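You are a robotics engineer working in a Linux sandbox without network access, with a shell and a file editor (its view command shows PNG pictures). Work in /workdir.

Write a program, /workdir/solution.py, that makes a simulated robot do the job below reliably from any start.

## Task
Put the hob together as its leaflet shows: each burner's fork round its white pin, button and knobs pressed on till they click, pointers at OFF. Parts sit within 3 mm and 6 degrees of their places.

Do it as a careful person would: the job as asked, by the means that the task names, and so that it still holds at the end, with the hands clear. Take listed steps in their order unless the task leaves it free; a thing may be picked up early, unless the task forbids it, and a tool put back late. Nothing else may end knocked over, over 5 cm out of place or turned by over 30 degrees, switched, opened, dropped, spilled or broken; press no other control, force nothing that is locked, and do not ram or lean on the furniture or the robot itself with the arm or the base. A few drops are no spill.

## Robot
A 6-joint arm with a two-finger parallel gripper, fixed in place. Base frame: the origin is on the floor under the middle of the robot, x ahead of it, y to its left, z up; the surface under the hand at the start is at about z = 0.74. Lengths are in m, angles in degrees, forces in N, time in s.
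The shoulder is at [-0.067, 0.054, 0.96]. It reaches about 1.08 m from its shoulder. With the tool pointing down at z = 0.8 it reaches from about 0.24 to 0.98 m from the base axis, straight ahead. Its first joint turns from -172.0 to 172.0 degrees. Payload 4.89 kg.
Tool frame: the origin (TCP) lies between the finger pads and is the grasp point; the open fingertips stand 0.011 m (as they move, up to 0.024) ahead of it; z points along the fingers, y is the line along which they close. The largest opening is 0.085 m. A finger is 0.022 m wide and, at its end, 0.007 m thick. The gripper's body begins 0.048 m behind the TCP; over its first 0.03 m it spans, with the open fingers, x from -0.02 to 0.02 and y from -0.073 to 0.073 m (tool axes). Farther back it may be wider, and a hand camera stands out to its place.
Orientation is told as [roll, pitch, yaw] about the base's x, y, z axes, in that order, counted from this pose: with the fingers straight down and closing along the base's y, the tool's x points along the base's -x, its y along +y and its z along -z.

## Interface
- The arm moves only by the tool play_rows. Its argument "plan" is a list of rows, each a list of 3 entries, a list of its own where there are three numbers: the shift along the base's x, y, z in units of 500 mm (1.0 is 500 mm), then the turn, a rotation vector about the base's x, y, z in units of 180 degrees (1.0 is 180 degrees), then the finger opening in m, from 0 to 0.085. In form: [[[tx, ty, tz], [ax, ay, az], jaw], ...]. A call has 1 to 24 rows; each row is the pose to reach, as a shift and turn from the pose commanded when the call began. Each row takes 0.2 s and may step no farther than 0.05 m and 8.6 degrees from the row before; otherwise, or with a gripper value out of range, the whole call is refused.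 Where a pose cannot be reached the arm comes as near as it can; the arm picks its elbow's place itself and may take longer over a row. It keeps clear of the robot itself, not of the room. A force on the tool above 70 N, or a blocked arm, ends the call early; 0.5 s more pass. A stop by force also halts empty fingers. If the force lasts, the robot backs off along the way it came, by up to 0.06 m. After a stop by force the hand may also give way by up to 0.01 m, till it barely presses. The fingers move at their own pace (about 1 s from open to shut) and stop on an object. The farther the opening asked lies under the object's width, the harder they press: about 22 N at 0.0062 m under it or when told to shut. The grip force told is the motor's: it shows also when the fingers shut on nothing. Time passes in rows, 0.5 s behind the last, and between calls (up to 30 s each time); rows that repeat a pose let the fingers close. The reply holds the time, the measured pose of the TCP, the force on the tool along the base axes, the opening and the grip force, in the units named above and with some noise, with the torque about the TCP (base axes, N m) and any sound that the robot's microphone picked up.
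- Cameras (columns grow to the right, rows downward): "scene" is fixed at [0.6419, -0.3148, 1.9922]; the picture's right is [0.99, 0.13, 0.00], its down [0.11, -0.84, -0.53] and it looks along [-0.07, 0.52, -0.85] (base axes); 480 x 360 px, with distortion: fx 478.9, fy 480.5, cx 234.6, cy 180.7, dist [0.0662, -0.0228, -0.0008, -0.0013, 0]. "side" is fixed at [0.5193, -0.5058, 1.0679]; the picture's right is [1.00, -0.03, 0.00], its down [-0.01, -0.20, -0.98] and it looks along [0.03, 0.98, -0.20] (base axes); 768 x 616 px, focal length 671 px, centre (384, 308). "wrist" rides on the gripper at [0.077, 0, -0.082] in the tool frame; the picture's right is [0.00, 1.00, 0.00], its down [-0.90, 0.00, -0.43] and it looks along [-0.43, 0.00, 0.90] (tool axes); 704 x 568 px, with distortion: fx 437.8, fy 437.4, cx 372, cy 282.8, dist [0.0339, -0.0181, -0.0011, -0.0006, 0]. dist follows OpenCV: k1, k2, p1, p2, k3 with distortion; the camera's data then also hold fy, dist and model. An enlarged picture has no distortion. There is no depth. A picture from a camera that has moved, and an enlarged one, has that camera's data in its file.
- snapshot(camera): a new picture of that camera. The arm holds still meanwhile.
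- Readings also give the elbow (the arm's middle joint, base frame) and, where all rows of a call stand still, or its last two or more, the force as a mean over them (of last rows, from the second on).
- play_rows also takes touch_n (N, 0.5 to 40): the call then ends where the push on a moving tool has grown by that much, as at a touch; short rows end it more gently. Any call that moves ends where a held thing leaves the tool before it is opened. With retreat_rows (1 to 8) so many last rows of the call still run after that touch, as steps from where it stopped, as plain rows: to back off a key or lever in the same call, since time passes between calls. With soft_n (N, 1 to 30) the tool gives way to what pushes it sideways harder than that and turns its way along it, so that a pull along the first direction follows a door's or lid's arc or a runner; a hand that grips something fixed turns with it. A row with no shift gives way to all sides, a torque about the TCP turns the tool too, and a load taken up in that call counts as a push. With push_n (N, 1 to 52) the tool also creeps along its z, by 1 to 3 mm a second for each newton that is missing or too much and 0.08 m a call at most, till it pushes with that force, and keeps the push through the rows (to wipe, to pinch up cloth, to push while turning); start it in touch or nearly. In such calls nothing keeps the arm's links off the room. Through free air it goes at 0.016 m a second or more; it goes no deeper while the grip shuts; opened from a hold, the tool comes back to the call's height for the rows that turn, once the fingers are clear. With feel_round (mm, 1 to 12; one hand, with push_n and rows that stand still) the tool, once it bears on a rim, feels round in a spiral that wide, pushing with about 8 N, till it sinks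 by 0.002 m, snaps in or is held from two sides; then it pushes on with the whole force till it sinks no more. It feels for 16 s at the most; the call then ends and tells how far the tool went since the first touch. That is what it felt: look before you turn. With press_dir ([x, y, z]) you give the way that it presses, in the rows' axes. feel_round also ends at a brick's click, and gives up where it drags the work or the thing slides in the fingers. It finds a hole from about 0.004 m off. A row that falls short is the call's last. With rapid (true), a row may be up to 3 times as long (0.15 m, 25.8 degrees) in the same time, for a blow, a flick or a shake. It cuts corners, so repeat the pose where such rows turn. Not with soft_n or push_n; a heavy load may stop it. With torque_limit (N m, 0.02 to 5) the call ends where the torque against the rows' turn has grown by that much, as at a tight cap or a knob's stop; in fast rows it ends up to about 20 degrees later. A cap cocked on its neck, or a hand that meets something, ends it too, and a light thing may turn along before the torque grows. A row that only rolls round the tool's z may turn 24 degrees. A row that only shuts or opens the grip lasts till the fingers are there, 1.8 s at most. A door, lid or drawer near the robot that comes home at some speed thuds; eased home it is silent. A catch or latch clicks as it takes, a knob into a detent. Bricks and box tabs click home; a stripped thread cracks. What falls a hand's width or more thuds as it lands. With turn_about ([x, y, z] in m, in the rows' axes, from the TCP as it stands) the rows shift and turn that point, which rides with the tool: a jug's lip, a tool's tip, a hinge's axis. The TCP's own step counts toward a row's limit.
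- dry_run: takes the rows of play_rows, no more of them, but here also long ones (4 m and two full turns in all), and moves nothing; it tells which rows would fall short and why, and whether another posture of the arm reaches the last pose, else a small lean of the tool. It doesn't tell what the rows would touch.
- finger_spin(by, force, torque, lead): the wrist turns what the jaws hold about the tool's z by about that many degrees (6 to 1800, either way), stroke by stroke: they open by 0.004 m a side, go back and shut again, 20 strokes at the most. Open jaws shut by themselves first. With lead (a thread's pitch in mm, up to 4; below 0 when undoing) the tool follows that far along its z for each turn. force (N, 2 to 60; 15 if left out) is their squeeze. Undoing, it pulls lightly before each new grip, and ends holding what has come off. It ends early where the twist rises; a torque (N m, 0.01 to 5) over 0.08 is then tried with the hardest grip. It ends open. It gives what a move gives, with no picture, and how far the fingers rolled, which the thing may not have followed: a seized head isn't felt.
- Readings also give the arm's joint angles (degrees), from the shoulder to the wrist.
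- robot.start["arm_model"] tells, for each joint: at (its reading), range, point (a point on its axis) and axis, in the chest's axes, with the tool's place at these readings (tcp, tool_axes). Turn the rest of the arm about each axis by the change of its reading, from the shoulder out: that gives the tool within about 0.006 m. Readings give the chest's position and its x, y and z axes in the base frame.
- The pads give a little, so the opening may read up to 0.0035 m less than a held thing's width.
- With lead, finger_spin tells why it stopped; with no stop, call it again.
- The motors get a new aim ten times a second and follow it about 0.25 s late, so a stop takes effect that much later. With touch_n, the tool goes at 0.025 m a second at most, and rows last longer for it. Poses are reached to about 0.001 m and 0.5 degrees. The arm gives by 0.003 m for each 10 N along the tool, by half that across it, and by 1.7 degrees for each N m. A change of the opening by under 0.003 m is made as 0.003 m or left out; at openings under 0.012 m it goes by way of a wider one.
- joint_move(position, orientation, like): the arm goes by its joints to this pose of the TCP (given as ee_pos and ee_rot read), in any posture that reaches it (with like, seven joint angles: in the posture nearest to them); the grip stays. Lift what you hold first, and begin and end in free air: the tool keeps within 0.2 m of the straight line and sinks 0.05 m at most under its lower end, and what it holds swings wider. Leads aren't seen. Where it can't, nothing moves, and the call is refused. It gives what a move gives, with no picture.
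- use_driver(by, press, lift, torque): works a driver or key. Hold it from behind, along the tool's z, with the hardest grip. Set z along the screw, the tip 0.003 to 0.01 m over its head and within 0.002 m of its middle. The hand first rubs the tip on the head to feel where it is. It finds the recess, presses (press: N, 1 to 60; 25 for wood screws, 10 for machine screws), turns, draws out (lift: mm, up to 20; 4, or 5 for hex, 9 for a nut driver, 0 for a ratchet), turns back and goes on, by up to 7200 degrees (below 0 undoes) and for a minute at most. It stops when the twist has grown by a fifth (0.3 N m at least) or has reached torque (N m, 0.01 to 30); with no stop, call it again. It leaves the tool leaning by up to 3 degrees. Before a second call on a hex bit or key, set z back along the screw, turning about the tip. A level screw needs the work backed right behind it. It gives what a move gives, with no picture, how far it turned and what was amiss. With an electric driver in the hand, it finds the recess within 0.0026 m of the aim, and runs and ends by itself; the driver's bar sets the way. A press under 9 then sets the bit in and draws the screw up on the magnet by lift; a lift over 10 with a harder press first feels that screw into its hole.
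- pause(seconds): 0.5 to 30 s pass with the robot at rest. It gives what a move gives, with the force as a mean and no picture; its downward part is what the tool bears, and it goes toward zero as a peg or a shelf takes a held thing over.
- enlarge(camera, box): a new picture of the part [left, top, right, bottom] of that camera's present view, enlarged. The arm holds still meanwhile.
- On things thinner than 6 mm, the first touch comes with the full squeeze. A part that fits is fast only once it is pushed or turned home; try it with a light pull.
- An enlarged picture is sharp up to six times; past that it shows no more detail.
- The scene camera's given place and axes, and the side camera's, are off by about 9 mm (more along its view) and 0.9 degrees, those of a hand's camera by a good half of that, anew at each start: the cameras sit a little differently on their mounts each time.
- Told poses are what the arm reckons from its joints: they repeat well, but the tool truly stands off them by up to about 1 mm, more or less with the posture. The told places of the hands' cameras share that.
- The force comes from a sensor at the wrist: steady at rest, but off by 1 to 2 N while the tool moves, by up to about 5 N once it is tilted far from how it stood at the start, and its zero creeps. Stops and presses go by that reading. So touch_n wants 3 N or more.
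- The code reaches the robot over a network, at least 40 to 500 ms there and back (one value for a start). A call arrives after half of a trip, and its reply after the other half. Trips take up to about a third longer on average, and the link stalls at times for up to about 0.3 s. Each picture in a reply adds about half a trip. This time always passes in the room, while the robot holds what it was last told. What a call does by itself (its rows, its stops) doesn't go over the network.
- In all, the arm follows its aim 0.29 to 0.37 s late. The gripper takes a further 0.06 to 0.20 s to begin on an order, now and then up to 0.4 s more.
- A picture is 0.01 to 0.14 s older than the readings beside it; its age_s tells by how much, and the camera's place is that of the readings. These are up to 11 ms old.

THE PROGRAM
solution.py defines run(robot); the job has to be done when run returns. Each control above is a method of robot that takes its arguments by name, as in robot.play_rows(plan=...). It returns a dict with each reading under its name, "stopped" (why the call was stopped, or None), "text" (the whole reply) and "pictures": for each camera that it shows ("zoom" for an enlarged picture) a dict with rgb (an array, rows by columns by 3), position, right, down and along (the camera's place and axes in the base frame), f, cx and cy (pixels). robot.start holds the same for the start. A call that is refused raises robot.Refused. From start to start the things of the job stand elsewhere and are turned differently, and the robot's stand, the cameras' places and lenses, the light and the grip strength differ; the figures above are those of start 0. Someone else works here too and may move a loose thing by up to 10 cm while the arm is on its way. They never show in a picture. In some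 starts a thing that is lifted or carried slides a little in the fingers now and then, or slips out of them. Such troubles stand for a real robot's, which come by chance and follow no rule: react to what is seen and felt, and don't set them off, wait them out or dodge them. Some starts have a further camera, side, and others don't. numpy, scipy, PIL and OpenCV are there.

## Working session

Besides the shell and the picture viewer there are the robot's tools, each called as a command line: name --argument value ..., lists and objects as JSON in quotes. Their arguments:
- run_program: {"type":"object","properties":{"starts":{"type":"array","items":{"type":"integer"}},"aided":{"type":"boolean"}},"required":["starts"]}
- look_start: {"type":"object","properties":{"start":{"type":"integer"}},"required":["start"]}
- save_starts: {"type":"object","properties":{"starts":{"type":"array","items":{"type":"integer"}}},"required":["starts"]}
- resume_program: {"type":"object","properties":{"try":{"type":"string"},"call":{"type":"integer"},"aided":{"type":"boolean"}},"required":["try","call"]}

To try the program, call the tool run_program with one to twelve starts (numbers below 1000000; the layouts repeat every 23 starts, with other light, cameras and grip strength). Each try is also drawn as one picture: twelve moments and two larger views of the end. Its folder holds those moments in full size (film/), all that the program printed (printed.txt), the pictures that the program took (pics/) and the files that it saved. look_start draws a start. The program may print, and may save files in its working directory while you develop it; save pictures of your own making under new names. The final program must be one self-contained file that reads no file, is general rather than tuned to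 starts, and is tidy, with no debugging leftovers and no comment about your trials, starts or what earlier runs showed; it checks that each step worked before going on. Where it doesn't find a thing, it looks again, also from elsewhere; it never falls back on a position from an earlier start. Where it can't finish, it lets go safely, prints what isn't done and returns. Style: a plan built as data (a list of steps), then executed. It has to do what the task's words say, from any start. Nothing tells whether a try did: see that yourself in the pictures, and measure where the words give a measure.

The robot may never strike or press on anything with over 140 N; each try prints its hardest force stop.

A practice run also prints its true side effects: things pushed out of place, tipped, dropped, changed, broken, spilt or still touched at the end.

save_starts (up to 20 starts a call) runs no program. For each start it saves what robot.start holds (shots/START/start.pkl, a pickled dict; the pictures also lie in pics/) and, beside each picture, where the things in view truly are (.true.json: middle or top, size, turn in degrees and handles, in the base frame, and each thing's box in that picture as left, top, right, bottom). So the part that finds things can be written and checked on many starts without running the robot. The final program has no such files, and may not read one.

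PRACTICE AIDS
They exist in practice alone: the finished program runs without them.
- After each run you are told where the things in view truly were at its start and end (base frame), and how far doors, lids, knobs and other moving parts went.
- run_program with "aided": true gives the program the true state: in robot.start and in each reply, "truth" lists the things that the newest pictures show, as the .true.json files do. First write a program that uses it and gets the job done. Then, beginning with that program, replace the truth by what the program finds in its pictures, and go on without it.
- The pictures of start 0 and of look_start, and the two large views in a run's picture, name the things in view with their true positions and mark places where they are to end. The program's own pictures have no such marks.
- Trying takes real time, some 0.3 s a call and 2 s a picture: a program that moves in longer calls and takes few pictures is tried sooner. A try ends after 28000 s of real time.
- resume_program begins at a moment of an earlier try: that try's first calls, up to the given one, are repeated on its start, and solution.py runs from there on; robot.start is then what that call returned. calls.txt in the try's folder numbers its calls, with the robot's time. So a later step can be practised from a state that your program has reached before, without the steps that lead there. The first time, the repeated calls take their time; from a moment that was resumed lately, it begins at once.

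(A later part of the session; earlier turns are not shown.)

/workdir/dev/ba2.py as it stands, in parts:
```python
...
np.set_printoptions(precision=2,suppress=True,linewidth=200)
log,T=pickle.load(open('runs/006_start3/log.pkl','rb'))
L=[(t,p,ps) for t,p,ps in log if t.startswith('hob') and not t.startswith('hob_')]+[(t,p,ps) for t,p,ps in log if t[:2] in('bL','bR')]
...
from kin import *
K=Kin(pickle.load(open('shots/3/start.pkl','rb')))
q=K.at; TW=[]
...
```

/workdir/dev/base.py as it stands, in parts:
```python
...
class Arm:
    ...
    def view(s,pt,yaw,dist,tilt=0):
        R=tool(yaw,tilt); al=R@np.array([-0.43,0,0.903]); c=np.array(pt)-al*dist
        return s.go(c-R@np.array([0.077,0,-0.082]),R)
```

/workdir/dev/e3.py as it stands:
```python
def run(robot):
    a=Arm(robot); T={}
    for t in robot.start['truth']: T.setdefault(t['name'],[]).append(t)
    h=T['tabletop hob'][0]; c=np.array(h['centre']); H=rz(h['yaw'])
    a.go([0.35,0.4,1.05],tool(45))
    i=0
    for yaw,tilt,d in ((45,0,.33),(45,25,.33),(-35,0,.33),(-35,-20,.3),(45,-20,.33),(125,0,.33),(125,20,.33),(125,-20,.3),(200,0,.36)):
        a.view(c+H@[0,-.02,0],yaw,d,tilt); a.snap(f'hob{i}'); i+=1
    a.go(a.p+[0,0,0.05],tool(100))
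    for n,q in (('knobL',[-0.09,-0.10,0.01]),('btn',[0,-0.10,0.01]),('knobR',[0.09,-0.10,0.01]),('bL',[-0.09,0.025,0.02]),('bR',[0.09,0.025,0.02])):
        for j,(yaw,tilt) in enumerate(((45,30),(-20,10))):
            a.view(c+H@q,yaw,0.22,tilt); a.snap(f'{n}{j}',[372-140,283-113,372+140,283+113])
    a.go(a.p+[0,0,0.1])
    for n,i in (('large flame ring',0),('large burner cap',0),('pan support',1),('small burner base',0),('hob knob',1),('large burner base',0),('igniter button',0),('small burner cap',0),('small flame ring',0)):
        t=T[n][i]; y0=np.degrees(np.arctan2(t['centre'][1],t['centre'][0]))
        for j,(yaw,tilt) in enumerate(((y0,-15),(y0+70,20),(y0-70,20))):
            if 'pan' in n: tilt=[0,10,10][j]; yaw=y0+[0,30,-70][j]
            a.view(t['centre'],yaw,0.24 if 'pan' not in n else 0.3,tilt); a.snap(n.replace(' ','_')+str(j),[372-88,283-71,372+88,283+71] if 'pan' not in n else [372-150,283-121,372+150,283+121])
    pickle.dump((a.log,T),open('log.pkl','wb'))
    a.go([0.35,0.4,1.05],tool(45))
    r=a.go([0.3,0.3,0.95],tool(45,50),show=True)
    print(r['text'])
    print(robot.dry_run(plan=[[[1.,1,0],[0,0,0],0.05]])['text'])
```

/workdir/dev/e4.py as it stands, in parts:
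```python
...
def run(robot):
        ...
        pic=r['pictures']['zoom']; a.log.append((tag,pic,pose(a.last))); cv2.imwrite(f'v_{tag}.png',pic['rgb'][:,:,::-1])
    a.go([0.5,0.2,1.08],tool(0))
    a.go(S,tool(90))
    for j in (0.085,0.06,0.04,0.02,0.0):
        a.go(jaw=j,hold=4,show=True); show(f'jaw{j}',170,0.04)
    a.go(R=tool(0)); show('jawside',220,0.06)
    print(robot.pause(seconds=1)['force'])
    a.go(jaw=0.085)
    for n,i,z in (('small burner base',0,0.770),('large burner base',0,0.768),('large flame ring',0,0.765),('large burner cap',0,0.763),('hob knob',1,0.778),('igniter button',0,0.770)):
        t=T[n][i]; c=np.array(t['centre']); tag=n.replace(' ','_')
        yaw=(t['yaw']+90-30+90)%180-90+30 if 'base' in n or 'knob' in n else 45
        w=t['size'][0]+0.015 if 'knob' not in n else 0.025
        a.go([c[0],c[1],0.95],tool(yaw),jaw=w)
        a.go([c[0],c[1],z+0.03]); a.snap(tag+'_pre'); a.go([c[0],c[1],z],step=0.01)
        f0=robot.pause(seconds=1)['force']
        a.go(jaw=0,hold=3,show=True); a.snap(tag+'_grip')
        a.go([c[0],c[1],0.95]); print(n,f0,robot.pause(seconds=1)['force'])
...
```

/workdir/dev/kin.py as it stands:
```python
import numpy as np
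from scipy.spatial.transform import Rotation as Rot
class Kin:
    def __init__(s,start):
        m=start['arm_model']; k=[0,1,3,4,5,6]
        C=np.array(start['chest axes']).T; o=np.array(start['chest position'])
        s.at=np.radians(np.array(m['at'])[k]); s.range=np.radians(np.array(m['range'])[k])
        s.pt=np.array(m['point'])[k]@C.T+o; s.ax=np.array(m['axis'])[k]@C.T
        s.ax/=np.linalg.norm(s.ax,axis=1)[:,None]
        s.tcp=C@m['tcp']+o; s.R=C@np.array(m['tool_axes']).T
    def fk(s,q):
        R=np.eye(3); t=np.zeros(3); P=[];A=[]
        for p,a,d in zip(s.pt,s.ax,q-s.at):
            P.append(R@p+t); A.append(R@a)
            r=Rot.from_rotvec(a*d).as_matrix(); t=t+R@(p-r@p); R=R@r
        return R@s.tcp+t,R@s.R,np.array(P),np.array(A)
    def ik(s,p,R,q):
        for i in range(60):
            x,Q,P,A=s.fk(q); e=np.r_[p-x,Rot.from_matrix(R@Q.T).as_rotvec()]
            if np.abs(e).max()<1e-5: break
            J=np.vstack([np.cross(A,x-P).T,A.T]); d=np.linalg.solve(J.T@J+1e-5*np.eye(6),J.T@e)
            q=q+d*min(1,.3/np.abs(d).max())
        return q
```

View /workdir/pics/a.png

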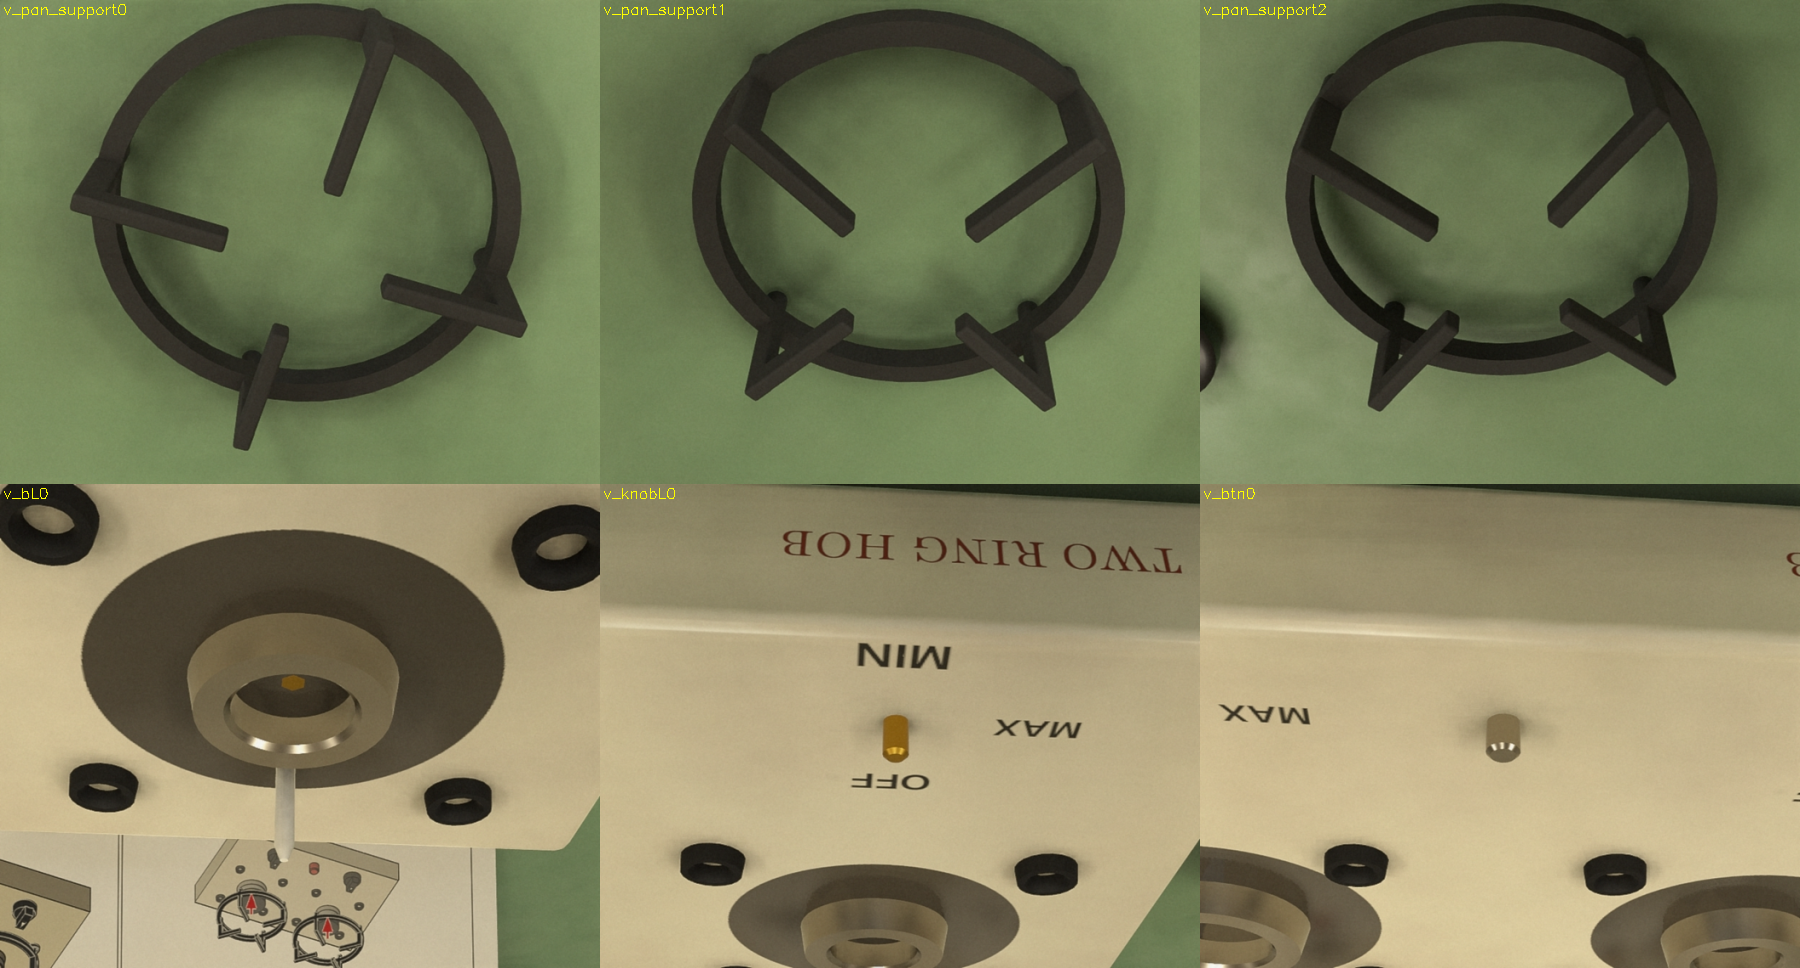

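View /workdir/pics/b.png

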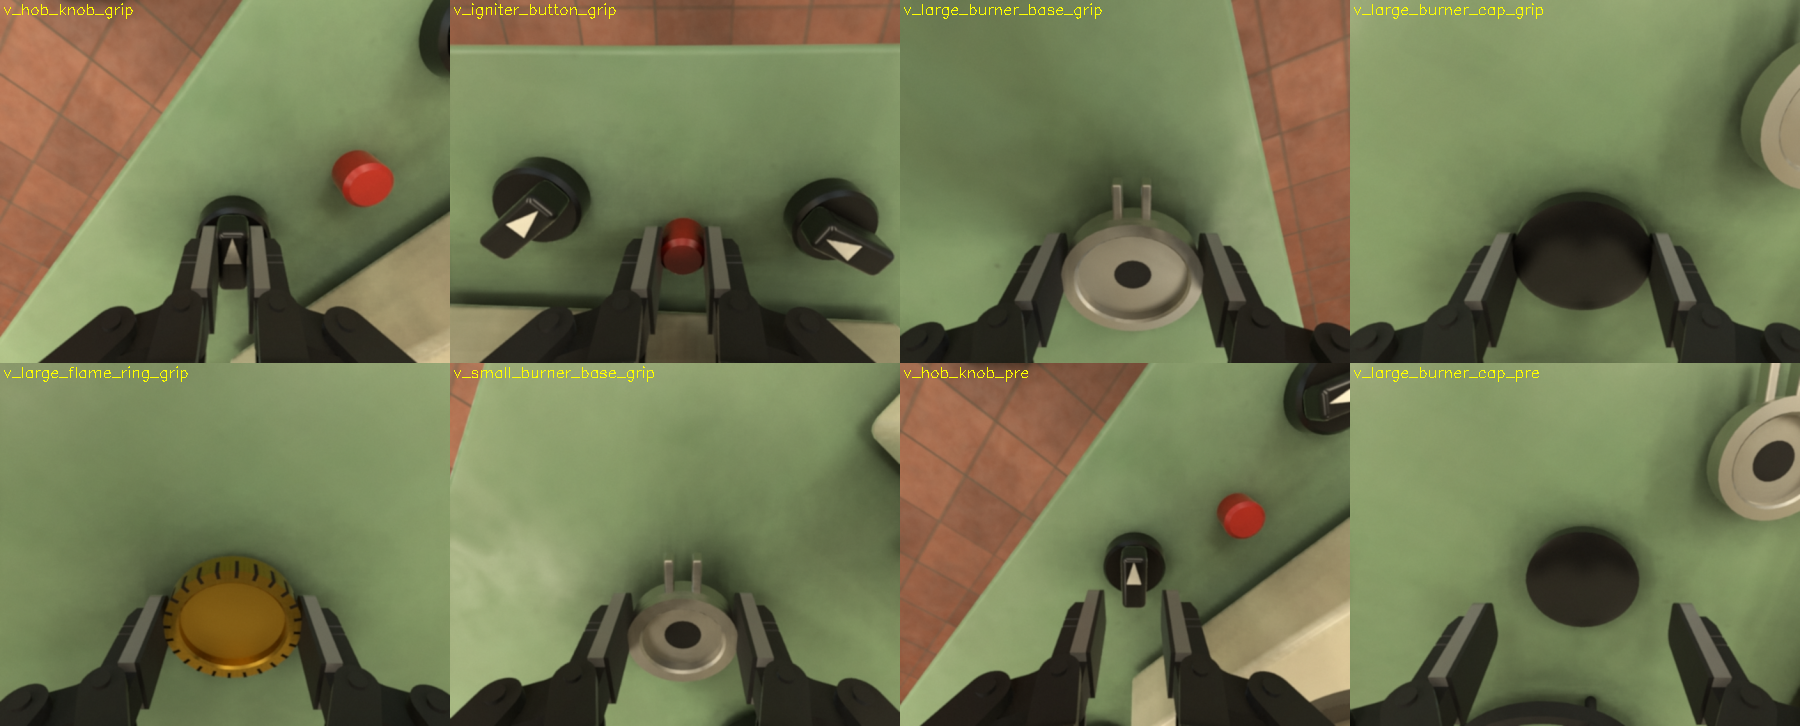

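```bash
cd /workdir; cat > dev/p1_geom.py <<'E'
"""Assemble the tabletop hob as its leaflet shows.

Order: burner bases, flame rings, caps, igniter button, knobs, pan supports.
Every pose is measured by fitting a shape model to the edges in the wrist
camera's pictures; that camera is calibrated on the hob at the start.
Lengths are in metres, angles in degrees unless a rotation vector is meant.
"""
from dataclasses import dataclass, field

import cv2
import numpy as np
from scipy.optimize import least_squares
from scipy.spatial.transform import Rotation

MM = 0.001
UP = np.array([0.0, 0.0, 1.0])


# ---------------------------------------------------------------- geometry

def frame(position=(0, 0, 0), rotation=np.eye(3)):
    pose = np.eye(4)
    pose[:3, :3], pose[:3, 3] = rotation, position
    return pose


def turn(axis, degrees):
    return Rotation.from_euler(axis, degrees, degrees=True).as_matrix()


def upright(position, yaw=0.0):
    return frame(position, turn("z", yaw))


def twist(six):
    return frame(six[:3], Rotation.from_rotvec(six[3:]).as_matrix())


def apply(pose, points):
    return np.asarray(points, float) @ pose[:3, :3].T + pose[:3, 3]


def raised(pose, height):
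    return frame(UP * height) @ pose


def inverse(pose):
    return np.linalg.inv(pose)


def wrap(angle, period=360.0):
    return (angle + period / 2) % period - period / 2


def heading(vector):
    return float(np.degrees(np.arctan2(vector[1], vector[0])))


def direction(angle):
    return turn("z", angle)[:, 0]


def lean(pose):
    return float(np.degrees(np.arccos(np.clip(pose[2, 2], -1, 1))))


def flat_distance(a, b):
    return float(np.hypot(*(a[:2, 3] - b[:2, 3])))


def circle(radius, z, centre=(0, 0), count=48):
    a = np.arange(count) * 2 * np.pi / count
    return np.c_[centre[0] + radius * np.cos(a), centre[1] + radius * np.sin(a), np.full(count, z)]


def lathe(profile, centre=(0, 0), count=48):
    return np.vstack([circle(r, z, centre, count) for r, z in profile])


def box(xs, ys, zs):
    return np.array([(x, y, z) for x in xs for y in ys for z in zs], float)


def line_marks(corners, per_side=1):
    """Points and tangents along a closed outline that runs anticlockwise."""
    corners = np.asarray(corners, float)
    sides = np.roll(corners, -1, axis=0) - corners
    shares = (np.arange(per_side) + 1.0) / (per_side + 1) if per_side > 1 else [0.0]
    points = np.vstack([corners + s * sides for s in shares])
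    if per_side == 1:
        sides = sides + np.roll(sides, 1, axis=0)
    return points, np.tile(sides, (len(shares), 1))

E
cat > dev/p3_vision.py <<'E'

# ------------------------------------------------------------------ vision

class View:
    """One picture with its camera; `pose` has the columns right, down, along."""

    def __init__(self, picture):
        self.rgb = picture["rgb"].astype(np.float32)
        self.focal = np.array([picture["f"], picture.get("fy", picture["f"])], float)
        self.centre = np.array([picture["cx"], picture["cy"]], float)
        self.dist = np.array(picture.get("dist", np.zeros(5)), float)
        axes = np.array([picture["right"], picture["down"], picture["along"]], float).T
        self.told = frame(picture["position"], Rotation.from_matrix(axes).as_matrix())
        self.pose = self.told
        self.joints = None
        self.hand = None
        self.hidden = np.zeros(self.rgb.shape[:2], np.uint8)

    def project(self, points):
        q = (np.asarray(points) - self.pose[:3, 3]) @ self.pose[:3, :3]
        depth = np.maximum(q[..., 2], 0.005)
        x, y = q[..., 0] / depth, q[..., 1] / depth
        k1, k2, p1, p2, k3 = self.dist
        r = np.minimum(x * x + y * y, 1.6)
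        gain = 1 + r * (k1 + r * (k2 + r * k3))
        bent = np.stack([x * gain + 2 * p1 * x * y + p2 * (r + 2 * x * x),
                         y * gain + 2 * p2 * x * y + p1 * (r + 2 * y * y)], -1)
        return bent * self.focal + self.centre

    def ground(self, pixel, z):
        """The point at height z that a pixel shows."""
        matrix = np.array([[self.focal[0], 0, self.centre[0]], [0, self.focal[1], self.centre[1]], [0, 0, 1]])
        flat = cv2.undistortPoints(np.array(pixel, float).reshape(1, 1, 2), matrix, self.dist).ravel()
        ray = self.pose[:3, :3] @ np.r_[flat, 1]
        return self.pose[:3, 3] + ray * (z - self.pose[2, 3]) / min(ray[2], -0.02)

    def scale(self, point):
        """Pixels per metre at a point."""
        return self.focal[0] / max((point - self.pose[:3, 3]) @ self.pose[:3, 2], 0.02)

    def shows(self, pixels, margin=3):
        rows, cols = self.hidden.shape
        inside = ((pixels >= margin) & (pixels < np.array([cols, rows]) - 1 - margin)).all(-1)
        return inside & (lookup(self.hidden, pixels) == 0)

    def silhouette(self, solids, pose=np.eye(4)):
        mask = np.zeros(self.hidden.shape, np.uint8)
        for solid in solids:
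            fill_hull(mask, self.project(apply(pose, solid)))
        return mask

    def sample(self, pixels, image=None):
        pixels = np.asarray(pixels, np.float32)
        grid = pixels if pixels.ndim == 3 else pixels[None]
        values = cv2.remap(self.rgb if image is None else image, grid[..., 0], grid[..., 1],
                           cv2.INTER_LINEAR, borderMode=cv2.BORDER_REPLICATE)
        return values if pixels.ndim == 3 else values[0]


def lookup(mask, pixels):
    at = np.rint(np.clip(pixels, 0, np.array(mask.shape[::-1]) - 1)).astype(int)
    return mask[at[..., 1], at[..., 0]]


def fill_hull(mask, pixels):
    fixed = np.rint(np.clip(pixels, -4000, 4000) * 16).astype(np.int32)
    cv2.fillConvexPoly(mask, cv2.convexHull(fixed), 1, cv2.LINE_8, 4)


def outline(view, solids, pose, spacing):
    """Model points on the outline of a union of convex solids, with outward normals."""
    mask = view.silhouette(solids, pose)
    points, normals = [], []
    for solid in solids:
        pixels = view.project(apply(pose, solid))
        hull = cv2.convexHull(np.clip(pixels, -4000, 4000).astype(np.float32), returnPoints=False).ravel()
        following = np.roll(hull, -1)
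        sides = pixels[following] - pixels[hull]
        lengths = np.linalg.norm(sides, axis=1) + 1e-9
        ends = np.cumsum(lengths)
        count = int(np.clip(ends[-1] / spacing, 4, 200))
        along = (np.arange(count) + 0.5) * ends[-1] / count
        side = np.minimum(np.searchsorted(ends, along), len(hull) - 1)
        share = (1 - (ends[side] - along) / lengths[side])[:, None]
        points.append(solid[hull[side]] * (1 - share) + solid[following[side]] * share)
        normals.append(np.c_[sides[side, 1], -sides[side, 0]] / lengths[side, None])
    points, normals = np.vstack(points), np.vstack(normals)
    pixels = view.project(apply(pose, points))
    free = (lookup(mask, pixels + 2.0 * normals) == 0) & (lookup(mask, pixels + 4.0 * normals) == 0)
    return points[free], normals[free]


def model_edges(view, shape, pose):
    """Visible model points, their outward normals and the colour step expected across them."""
    groups = []
    if shape.outlined:
        spacing = max(2.0, shape.spacing * view.scale(pose[:3, 3]))
        groups.append((*outline(view, shape.solids, pose, spacing), shape.step))
    for points, tangents, step in shape.marks:
        along = view.project(apply(pose, points + 0.01 * tangents)) - view.project(apply(pose, points))
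        along /= np.linalg.norm(along, axis=1)[:, None] + 1e-12
        groups.append((points, np.c_[-along[:, 1], along[:, 0]], step))
    points = np.vstack([g[0] for g in groups])
    normals = np.vstack([g[1] for g in groups])
    steps = np.vstack([np.tile(g[2], (len(g[0]), 1)) for g in groups])
    seen = view.shows(view.project(apply(pose, points)))
    return points[seen], normals[seen], steps[seen], float(seen.mean()) if len(seen) else 0.0


def find_edges(view, pixels, normals, steps, reach):
    """The strongest colour step within `reach` pixels along each normal, and its strength.

    A step of all zeros stands for a change of colour of any kind."""
    offsets = np.arange(-np.ceil(reach) - 1.5, np.ceil(reach) + 1.6, 0.5)
    across = np.c_[-normals[:, 1], normals[:, 0]]
    line = pixels[:, None] + offsets[None, :, None] * normals[:, None]
    profile = sum(view.sample(line + k * across[:, None]) for k in (-1, 0, 1)) / 3
    change = profile[:, 4:] - profile[:, :-4]
    offsets = offsets[2:-2]
    strength = np.where(steps.any(1)[:, None], np.einsum("nkc,nc->nk", change, steps),
                        np.linalg.norm(change, axis=2) / 1.5)
    peak = (strength[:, 1:-1] >= strength[:, :-2]) & (strength[:, 1:-1] >= strength[:, 2:])
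    merit = peak * np.maximum(strength[:, 1:-1], 0) * np.exp(-0.7 * (offsets[1:-1] / reach) ** 2)
    best, row = merit.argmax(1) + 1, np.arange(len(pixels))
    a, b, c = strength[row, best - 1], strength[row, best], strength[row, best + 1]
    offset = offsets[best] + 0.25 * np.clip((a - c) / np.minimum(a - 2 * b + c, -1e-6), -1, 1)
    return pixels + offset[:, None] * normals, np.where(merit.max(1) > 0, b, 0.0)


@dataclass
class Fit:
    pose: np.ndarray
    score: float = 0.0
    seen: float = 0.0
    edges: tuple = None


MIN_EDGE = 5.0


def fit_shape(view, shape, guess, slack, reaches=(4, 2.5, 1.2, 0.7)):
    """Refine a pose from the picture's edges.

    `slack` holds the spread allowed along and about the shape's own axes (mm, degrees);
    `reaches` are the search distances in mm. The score is the share of edges that agree."""
    spread = np.r_[np.array(slack[:3]) * MM, np.radians(slack[3:])]
    x = np.zeros(6)
    pose, scale = guess, view.scale(guess[:3, 3])
    for reach in (*reaches, reaches[-1]):
        points, normals, steps, seen = model_edges(view, shape, pose)
        if len(points) < 12:
            return Fit(pose)
        reach = max(reach * MM * scale, 1.5)
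        found, strength = find_edges(view, view.project(apply(pose, points)), normals, steps, reach)
        good = strength > MIN_EDGE
        if good.sum() < 10:
            return Fit(pose, 0.0, seen)
        points, normals, found = points[good], normals[good], found[good]
        trust = np.sqrt(np.clip(strength[good] / np.median(strength[good]), 0.1, 1.0))

        def misses(y):
            return ((view.project(apply(guess @ twist(y * spread), points)) - found) * normals).sum(1)

        noise = max(0.35, reach / 4)
        for _ in range(5):
            miss = misses(x)
            slopes = np.stack([(misses(x + 1e-3 * e) - miss) / 1e-3 for e in np.eye(6)], 1)
            weight = (trust / noise) ** 2 / (1 + (miss / noise) ** 2) ** 1.5 / 3
            normal = slopes.T @ (slopes * weight[:, None]) + np.eye(6)
            x = x - np.linalg.solve(normal, slopes.T @ (weight * miss) + x)
        pose = guess @ twist(x * spread)
    agree = np.abs(misses(x)) < max(0.8, 0.35 * MM * scale)
    return Fit(pose, float(agree.sum() / len(good)), seen, (points[agree], normals[agree], found[agree]))

E
cat > dev/shapefit.py <<'E'
import sys,pickle; sys.path.insert(0,'dev')
exec(open('dev/p1_geom.py').read()+open('dev/p3_vision.py').read())
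from kin import Kin
from types import SimpleNamespace as NS
np.set_printoptions(precision=2,suppress=True,linewidth=200)
log,T=pickle.load(open('runs/006_start3/log.pkl','rb'))
K=Kin(pickle.load(open('shots/3/start.pkl','rb')))
mount=np.r_[np.array([0.38,4.07,0.51])*MM,np.radians([.33,-.15,.18])]; dq=np.radians([0.2,.17,-.11,.1,.51,0])
q=K.at; V={}
for t,p,ps in log:
    q=K.ik(ps[0],ps[1],q); Pj,A=K.fk(q)[2:]
    v=View(p); c=v.told@twist(mount); c[:3,3]+=dq@np.cross(A,c[:3,3]-Pj); c[:3,:3]=Rotation.from_rotvec(dq@A).as_matrix()@c[:3,:3]; v.pose=c; V[t]=v
DARK=(0,1,0); ANY=(0,0,0)
def S(solids,step,marks=(),outl=True): return NS(solids=[s*MM for s in solids],step=step,marks=[(m[0]*MM,m[1]*MM,st) for m,st in marks],outlined=outl,spacing=.0015)
def base(p):
    R,zt,rh,zh,ri,zp,yo,yi,xe=p
    mk=[(line_marks(circle(R,zt)),ANY),(line_marks(circle(rh,zh,count=32)),DARK)]
    for a,b in ((yi,yo),(-yo,-yi)):
        mk.append((line_marks([(R+4,a,zp),(xe,a,zp),(xe,b,zp),(R+4,b,zp)],4),(-1,0,0)))
        P,Tn=mk[-1][0]; keep=P[:,0]>R+4.01; mk[-1]=((P[keep],Tn[keep]),mk[-1][1])
    return S([],ANY,mk,False)
def ring(p): R,z0,z1=p; return S([lathe([(R,z0),(R,z1)])],(-.7,0,1))
def cap(p): R,z0,z1,zt=p; return S([lathe([(R,z0),(R,z1),(R*.7,z1+(zt-z1)*.5),(R*.3,z1+(zt-z1)*.91)])],DARK)
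def button(p): R,z0,z1,r2,zt=p; return S([lathe([(R,z0),(R,z1),(r2,zt)])],(-1,1,0))
def knob(p):
    R,z0,z1,r2,z2,L,W,zt,xa,xb,wb=p
    bar=np.vstack([box((-L,L),(-W+1.5,W-1.5),(z2,zt-1.5)),box((-L+1.5,L-1.5),(-W,W),(z2,zt-1.5)),box((-L+1.5,L-1.5),(-W+1.5,W-1.5),(zt,)),box((-L+.65,L-.65),(-W+.65,W-.65),(z2,zt-.65))])
    return S([lathe([(R,z0),(R,z1),(r2,z2)]),bar],DARK,[(line_marks([(xa,0,zt),(xb,wb,zt),(xb,-wb,zt)],6),(0,-1,0))])
def support(p):
    ri,ro,z0,z1,w,rt,ra,za,zt,rp,rf,fr,zf=p
    sol=[]; n=36
    I=lathe([(ri,z0),(ri,z1),(ro,z0),(ro,z1)],count=n).reshape(4,n,3)
    for k in range(n): sol.append(np.vstack([I[:,k],I[:,(k+1)%n]]))
    for k in range(4):
        for s in (box((rt,ra),(-w,w),(za,zt)),box((rp,ra),(-w,w),(z1,zt)),lathe([(fr-1,zf),(fr,zf+1),(fr,z0)],(rf,0),12)): sol.append(s@turn('z',90*k).T)
    return S(sol,DARK)
def go(tag,t,fn,p0,fixed,yaw0,off=0):
    p=np.array(p0,float); vs=[V[tag+str(j)] for j in range(3)]
    c=np.array(t['centre']); c[2]=.74; g=upright(c-off*direction(t['yaw']+yaw0),t['yaw']+yaw0)
    poses=[fit_shape(v,fn(p),g,(3,3,.1,.01,.01,2),(4,3,2,1.2)).pose for v in vs]
    x=np.r_[p,np.zeros(4+9)]; g=poses[0]; n=len(p)
    def P(x,j): return frame(x[n+4+3*j:n+7+3*j]*MM)@g@upright(x[n:n+3]*MM,x[n+3])
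    for it,reach in enumerate((2,2,1.5,1,.7,.5,.5,.5)):
        sh=fn(x[:n]); obs=[]
        allp=lambda s:np.vstack(list(s.solids)+[m[0] for m in s.marks])
        for j,v in enumerate(vs):
            pose=poses[j] if it==0 else P(x,j)
            pts,N,st,_=model_edges(v,sh,pose); f,sg=find_edges(v,v.project(apply(pose,pts)),N,st,reach*MM*v.scale(g[:3,3])); ok=sg>3
            # express each point as a blend of two model vertices
            A=allp(sh); W=[]
            groups=[]; k=0
            for s_ in list(sh.solids)+[m[0] for m in sh.marks]: groups.append(np.arange(k,k+len(s_))); k+=len(s_)
            I=np.concatenate([np.repeat(gp,len(gp)) for gp in groups]); J=np.concatenate([np.tile(gp,len(gp)) for gp in groups])
            D=A[J]-A[I]; DD=(D*D).sum(1)+1e-18
            for a in pts[ok]:
                s_=np.clip(((a-A[I])*D).sum(1)/DD,0,1); k=np.linalg.norm(A[I]+s_[:,None]*D-a,axis=1).argmin(); W.append((I[k],J[k],s_[k]))
            W=np.array(W); obs.append((W[:,0].astype(int),W[:,1].astype(int),W[:,2:],N[ok],f[ok]))
        def res(x):
            A=allp(fn(x[:n])); o=[]
            for j,(I,J,s_,N,f) in enumerate(obs): o.append(((vs[j].project(apply(P(x,j),A[I]*(1-s_)+A[J]*s_))-f)*N).sum(1))
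            w=np.full(n,.3); w[fixed]=300
            return np.concatenate(o+[(x[:n]-p)*w,x[n+4:]*1.5])
        s=least_squares(res,x,loss='soft_l1',f_scale=.5); x=s.x
    print(tag,x[:n],'| pos',(P(x,0)[:3,3]-c)*1000-x[n+4:n+7],'yaw',round(heading(P(x,0)[:3,0])-t['yaw']-yaw0,1),'res',round(np.median(np.abs(s.fun)),2))
    ims=[]
    for j,v in enumerate(vs):
        im=v.rgb.astype(np.uint8)[:,:,::-1].copy(); pts=model_edges(v,fn(x[:n]),P(x,j))[0]
        for u in v.project(apply(P(x,j),pts)): cv2.circle(im,tuple(np.rint(u*16).astype(int)),24,(255,255,0),-1,cv2.LINE_AA,4)
        ims.append(im)
    return ims
if __name__=='__main__':
  I=[]
  I+=go('small_burner_base',T['small burner base'][0],base,[23,21.5,7.5,15.5,17,16.5,7.2,4,37],[1],90,.007)[1:2]
  I+=go('large_burner_base',T['large burner base'][0],base,[29,21.5,7.5,15.5,17,16.5,7.2,4,43],[1],90,.007)[1:2]
  I+=go('large_flame_ring',T['large flame ring'][0],ring,[28,5,16],[2],0)[1:2]
  go('small_flame_ring',T['small flame ring'][0],ring,[22,5,16],[2],0)
  I+=go('large_burner_cap',T['large burner cap'][0],cap,[29,4,10.5,13.5],[1],0)[1:2]
  go('small_burner_cap',T['small burner cap'][0],cap,[23,4,10.5,13.5],[1],0)
  go('igniter_button',T['igniter button'][0],button,[10,0,15,8,17],[1],0)
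  I+=go('hob_knob',T['hob knob'][1],knob,[17.5,0,10,16,12,16,6,27,14,2,4],[1],90)[1:2]
  I+=go('pan_support',T['pan support'][1],support,[66,73,12,20,3,28,73,45,53,66,70,3.5,0],[8],45)[1:2]
  cv2.imwrite('pics/a.png',cv2.resize(np.vstack([np.hstack(I[:3]),np.hstack(I[3:])]),None,fx=.85,fy=.85,interpolation=cv2.INTER_AREA))
E
time python3 dev/shapefit.py
```

```text
Traceback (most recent call last):
  File "/workdir/dev/shapefit.py", line 73, in <module>
    I+=go('small_burner_base',T['small burner base'][0],base,[23,21.5,7.5,15.5,17,16.5,7.2,4,37],[1],90,.007)[1:2]
       ~~^^^^^^^^^^^^^^^^^^^^^^^^^^^^^^^^^^^^^^^^^^^^^^^^^^^^^^^^^^^^^^^^^^^^^^^^^^^^^^^^^^^^^^^^^^^^^^^^^^^^
  File "/workdir/dev/shapefit.py", line 63, in go
    s=least_squares(res,x,loss='soft_l1',f_scale=.5); x=s.x
  File "/workdir/dev/shapefit.py", line 60, in res
    for j,(I,J,s_,N,f) in enumerate(obs): o.append(((vs[j].project(apply(P(x,j),A[I]*(1-s_)+A[J]*s_))-f)*N).sum(1))
                                                                                ~^^^
IndexError: index 80 is out of bounds for axis 0 with size 80

real	0m2.049s
user	0m1.223s
sys	0m0.539s
```

View /workdir/pics/a.png

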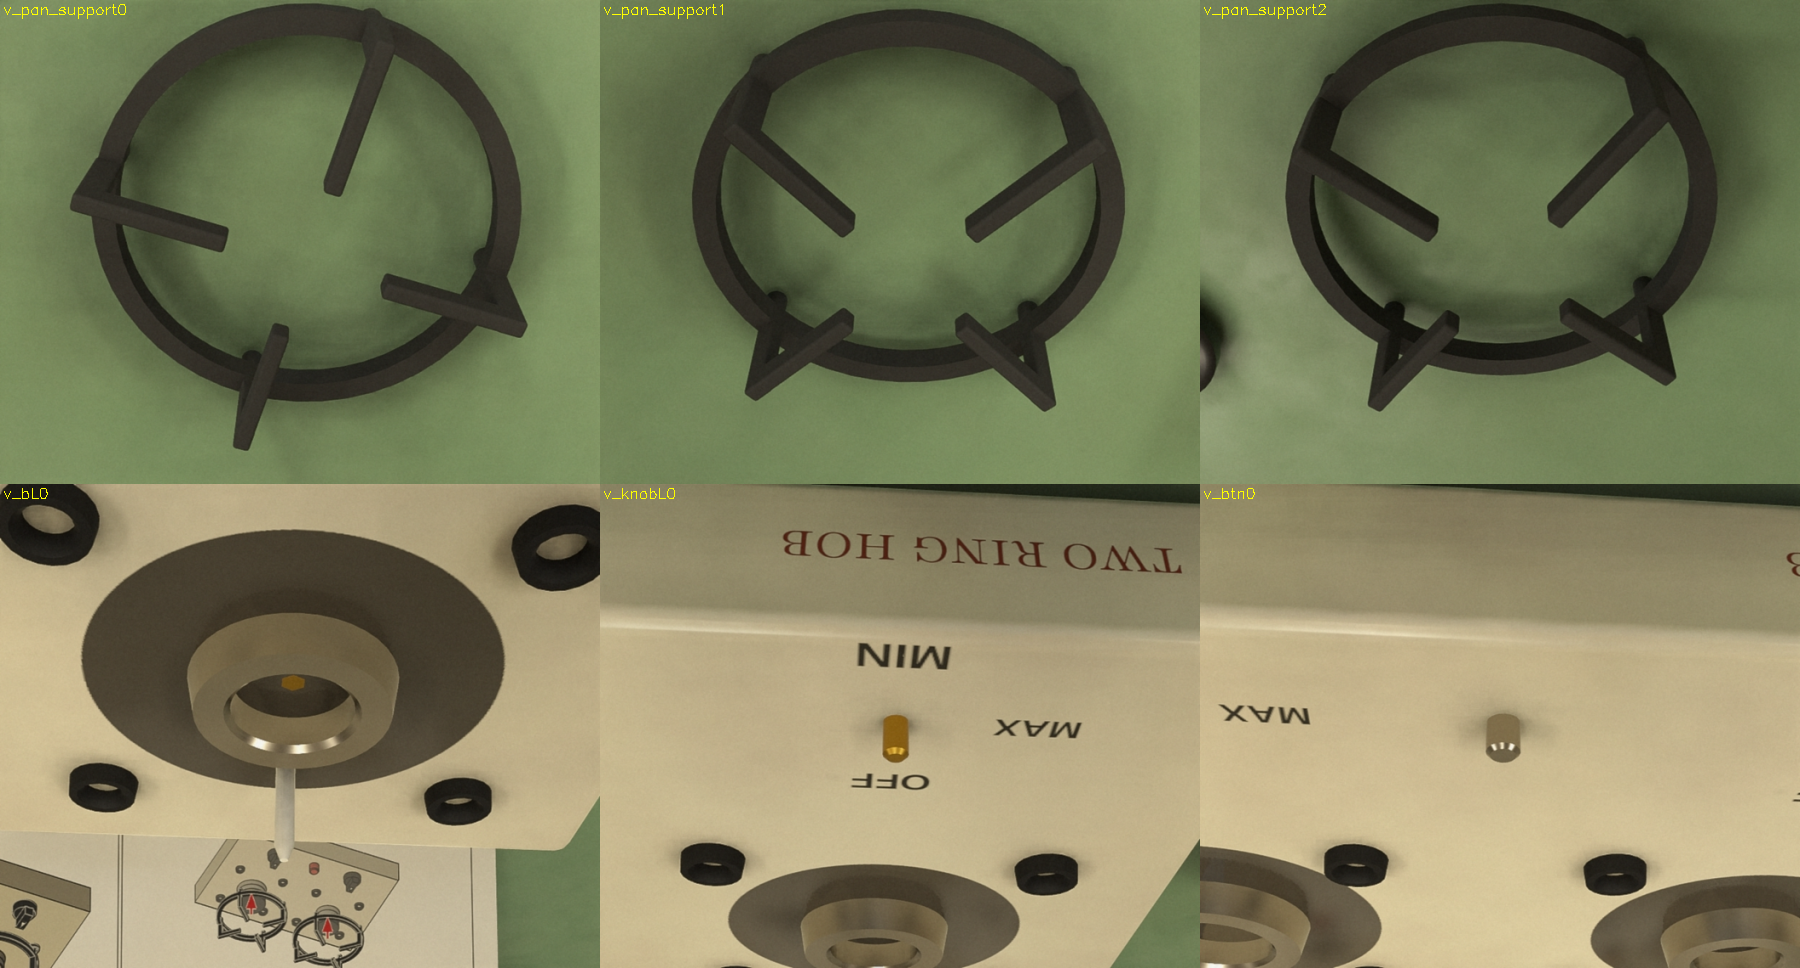

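```bash
cd /workdir; sed -i 's/keep=P\[:,0\]>R+4.01/keep=np.arange(len(P))%4!=3/' dev/shapefit.py; time python3 dev/shapefit.py
```

```text
small_burner_base [23.   21.5   7.92 16.72 17.   16.57  6.95  3.85 36.67] | pos [5.12 5.11 0.25] yaw -359.7 res 0.14
large_burner_base [28.99 21.5   7.93 16.71 17.   16.51  6.99  3.81 42.76] | pos [-4.53  4.55 -0.05] yaw 0.7 res 0.15
large_flame_ring [28.05  4.78 16.  ] | pos [-0.54 -0.21 -0.26] yaw 0.5 res 0.32
small_flame_ring [22.05  4.74 16.  ] | pos [ 0.07  0.04 -0.58] yaw 0.9 res 0.31
large_burner_cap [28.95  4.   11.39 13.5 ] | pos [0.19 0.54 0.34] yaw 0.5 res 0.25
small_burner_cap [22.94  4.   11.39 13.5 ] | pos [ 0.18 -0.14  0.11] yaw -3.6 res 0.26
igniter_button [ 9.97 -0.   15.04  7.96 17.07] | pos [0.15 0.04 0.01] yaw 8.9 res 0.15
hob_knob [17.68 -0.   10.37 15.99 12.91 15.53  5.8  27.63 13.98  0.9   3.8 ] | pos [-0.09  0.54 -0.46] yaw -359.6 res 0.5
pan_support [66.09 74.13 10.49 20.41  2.68 26.33 74.19 45.03 53.   65.83 70.06  4.24  0.85] | pos [ 0.1   0.51 -1.03] yaw -0.2 res 0.23
real	1m1.182s
user	1m2.628s
sys	0m0.420s
```

View /workdir/pics/a.png

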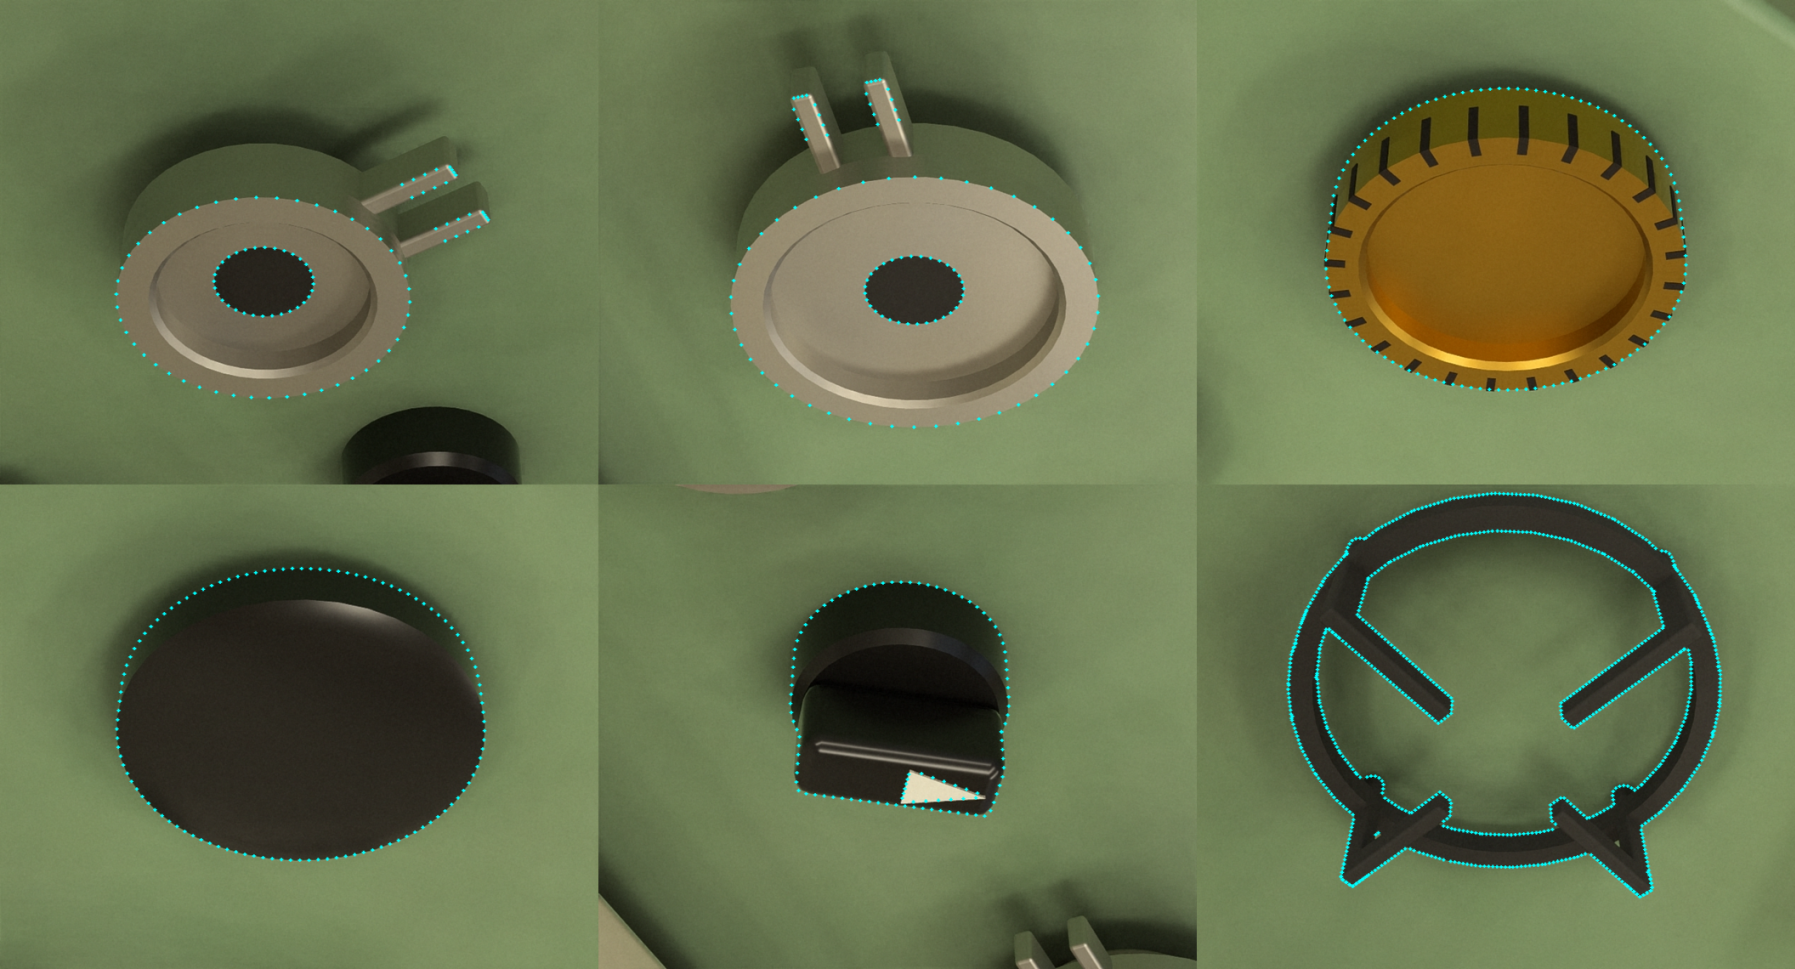

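```bash
cd /workdir; cat > dev/hobfit.py <<'E'
exec(open('dev/shapefit.py').read().split("if __name__")[0])
def hobshape():
    sol=[lathe([(9.1,0),(9.1,4.3)],(sx*88+a*49.5,b*49.5),32) for sx in(-1,1) for a in (-1,1) for b in (-1,1)]
    return S(sol,DARK,[(line_marks(circle(r,0,(x,0),64)),DARK) for x,r in((-88,49),(88,55))])
H=hobshape(); g=upright([.5099,.5854,.795],-49.05)
HP={}
for t,v in V.items():
    if t[:3] in('hob','kno','btn','bL0','bL1','bR0','bR1') and t[3:4]!='_':
        f=fit_shape(v,H,g,(2,2,1,.2,.2,.3)); HP[t]=f.pose; d=inverse(g)@f.pose
        print(t,d[:3,3]*1000,np.degrees(Rotation.from_matrix(d[:3,:3]).as_rotvec()),round(f.score,2),round(f.seen,2))
def mfit(tags,fn,p0,name,reaches=(2,1.5,1,.6,.4,.4)):
    x=np.array(p0,float); ims=[]
    for reach in reaches:
        sh=fn(x); obs=[]; allp=lambda s:np.vstack(list(s.solids)+[m[0] for m in s.marks]); A=allp(sh)
        groups=[]; k=0
        for s_ in list(sh.solids)+[m[0] for m in sh.marks]: groups.append(np.arange(k,k+len(s_))); k+=len(s_)
        I=np.concatenate([np.repeat(gp,len(gp)) for gp in groups]); J=np.concatenate([np.tile(gp,len(gp)) for gp in groups]); D=A[J]-A[I]; DD=(D*D).sum(1)+1e-18
        sh.spacing=.0005
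        for t in tags:
            v=V[t]; pose=HP[t]; pts,N,st,_=model_edges(v,sh,pose)
            if len(pts)<5: continue
            f,sg=find_edges(v,v.project(apply(pose,pts)),N,st,max(1.5,reach*MM*v.scale(g[:3,3]))); ok=sg>5; W=[]
            for a in pts[ok]:
                s_=np.clip(((a-A[I])*D).sum(1)/DD,0,1); k=np.linalg.norm(A[I]+s_[:,None]*D-a,axis=1).argmin(); W.append((I[k],J[k],s_[k]))
            if len(W)<3: continue
            W=np.array(W); obs.append((t,W[:,0].astype(int),W[:,1].astype(int),W[:,2:],N[ok],f[ok]))
        def res(x):
            A=allp(fn(x)); return np.concatenate([((V[t].project(apply(HP[t],A[I]*(1-s_)+A[J]*s_))-f)*N).sum(1) for t,I,J,s_,N,f in obs]+[(x-p0)*.3])
        s=least_squares(res,x,loss='cauchy',f_scale=.5); x=s.x
    print(name,x,np.median(np.abs(s.fun)))
hv=[f'hob{i}' for i in range(9)]
post=lambda st:(lambda p:S([lathe([(p[2],0),(p[2],p[3]-1),(p[2]-1,p[3])],p[:2],20)],st))
mfit(hv+['knobL0','knobL1'],post((0,0,1)),[-88,-123,3,11],'spindleL')
mfit(hv+['knobR0','knobR1'],post((0,0,1)),[88,-123,3,11],'spindleR')
mfit(hv+['btn0','btn1'],post(ANY),[0,-123,4,11],'stem')
for n,x in (('bL',-88),('bR',88)):
    mfit([n+'0',n+'1']+hv,lambda p:S([lathe([(p[2],0),(p[2],p[3]-4),(p[2]-1.5,p[3])],p[:2],20)],ANY),[x,32 if x<0 else 38,2.5,31],'pin')
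    mfit([n+'0',n+'1']+hv,lambda p:S([lathe([(p[2],0),(p[2],p[3])],p[:2],40)],ANY),[x,0,24 if x<0 else 30,12],'cup')
mfit(hv+['bL0','bL1','bR0','bR1'],lambda p:S([lathe([(p[0],0),(p[0],p[1])],(sx*p[2]+a*p[3],b*p[3]),16) for sx in(-1,1) for a in (-1,1) for b in (-1,1)],DARK,[(line_marks(circle(r,p[6],(x,0),24)),DARK) for x,r in((-p[2],p[4]),(p[2],p[5]))]),[9.1,4.3,88,49.5,49,55,0],'sock',(1,.6))
E
time python3 dev/hobfit.py
```

```text
hob0 [ 0.44 -0.36 -0.23] [ 0.    0.03 -0.01] 0.87 1.0
hob1 [ 0.58 -0.33 -0.35] [-0.1   0.02 -0.01] 0.99 1.0
hob2 [ 0.15 -0.38 -0.26] [ 0.06 -0.02  0.03] 1.0 1.0
hob3 [ 0.19 -0.18 -0.33] [ 0.08 -0.   -0.  ] 1.0 1.0
hob4 [ 0.35 -0.2  -0.35] [ 0.03  0.05 -0.  ] 0.79 1.0
hob5 [ 0.12 -0.11 -0.48] [-0.05  0.06 -0.01] 1.0 1.0
hob6 [ 0.25 -0.36 -0.34] [-0.09  0.03  0.02] 0.99 1.0
hob7 [ 0.2  -0.31 -0.54] [-0.03 -0.01 -0.01] 1.0 1.0
hob8 [ 0.24 -0.17 -0.66] [-0.11 -0.06 -0.01] 1.0 1.0
knobL0 [ 0.5  -0.72  0.19] [-0.06  0.02  0.04] 0.74 0.31
knobL1 [ 0.25 -0.84 -0.08] [ 0.01  0.07 -0.22] 0.97 0.09
btn0 [ 0.34 -0.12  0.  ] [-0.07 -0.06 -0.06] 0.73 0.31
btn1 [ 0.54 -0.03  0.27] [ 0.01 -0.02 -0.  ] 0.66 0.1
knobR0 [ 0.35 -0.01  0.13] [-0.1   0.05 -0.07] 0.74 0.32
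knobR1 [0.09 0.21 0.12] [ 0.    0.07 -0.26] 1.0 0.06
bL0 [ 0.34 -0.44  0.16] [-0.08 -0.    0.02] 0.72 0.46
bL1 [-0.12 -0.38  0.67] [ 0.04 -0.03  0.02] 0.67 0.38
bR0 [ 0.51 -0.05 -0.44] [-0.03  0.02  0.05] 0.74 0.51
bR1 [ 0.24 -0.02 -0.08] [ 0.02 -0.02  0.02] 0.79 0.22
spindleL [ -88.01 -123.21    2.91    9.94] 0.2616187974942
spindleR [  88.1  -123.29    2.94    9.71] 0.2813166270089782
stem [   0.05 -123.06    3.93    8.63] 0.2793320620645486
pin [-87.99  31.98   2.56  30.53] 0.17603766272487528
cup [-88.04  -0.09  24.87   6.19] 0.2851514909704811
pin [87.96 37.96  2.58 30.6 ] 0.1639300780511877
cup [87.87 -0.16 30.86  6.91] 0.3716964975692056
sock [ 9.33  4.23 87.99 49.46 49.01 54.98  0.03] 0.2006976280807203
real	0m30.829s
user	0m30.858s
sys	0m0.380s
```

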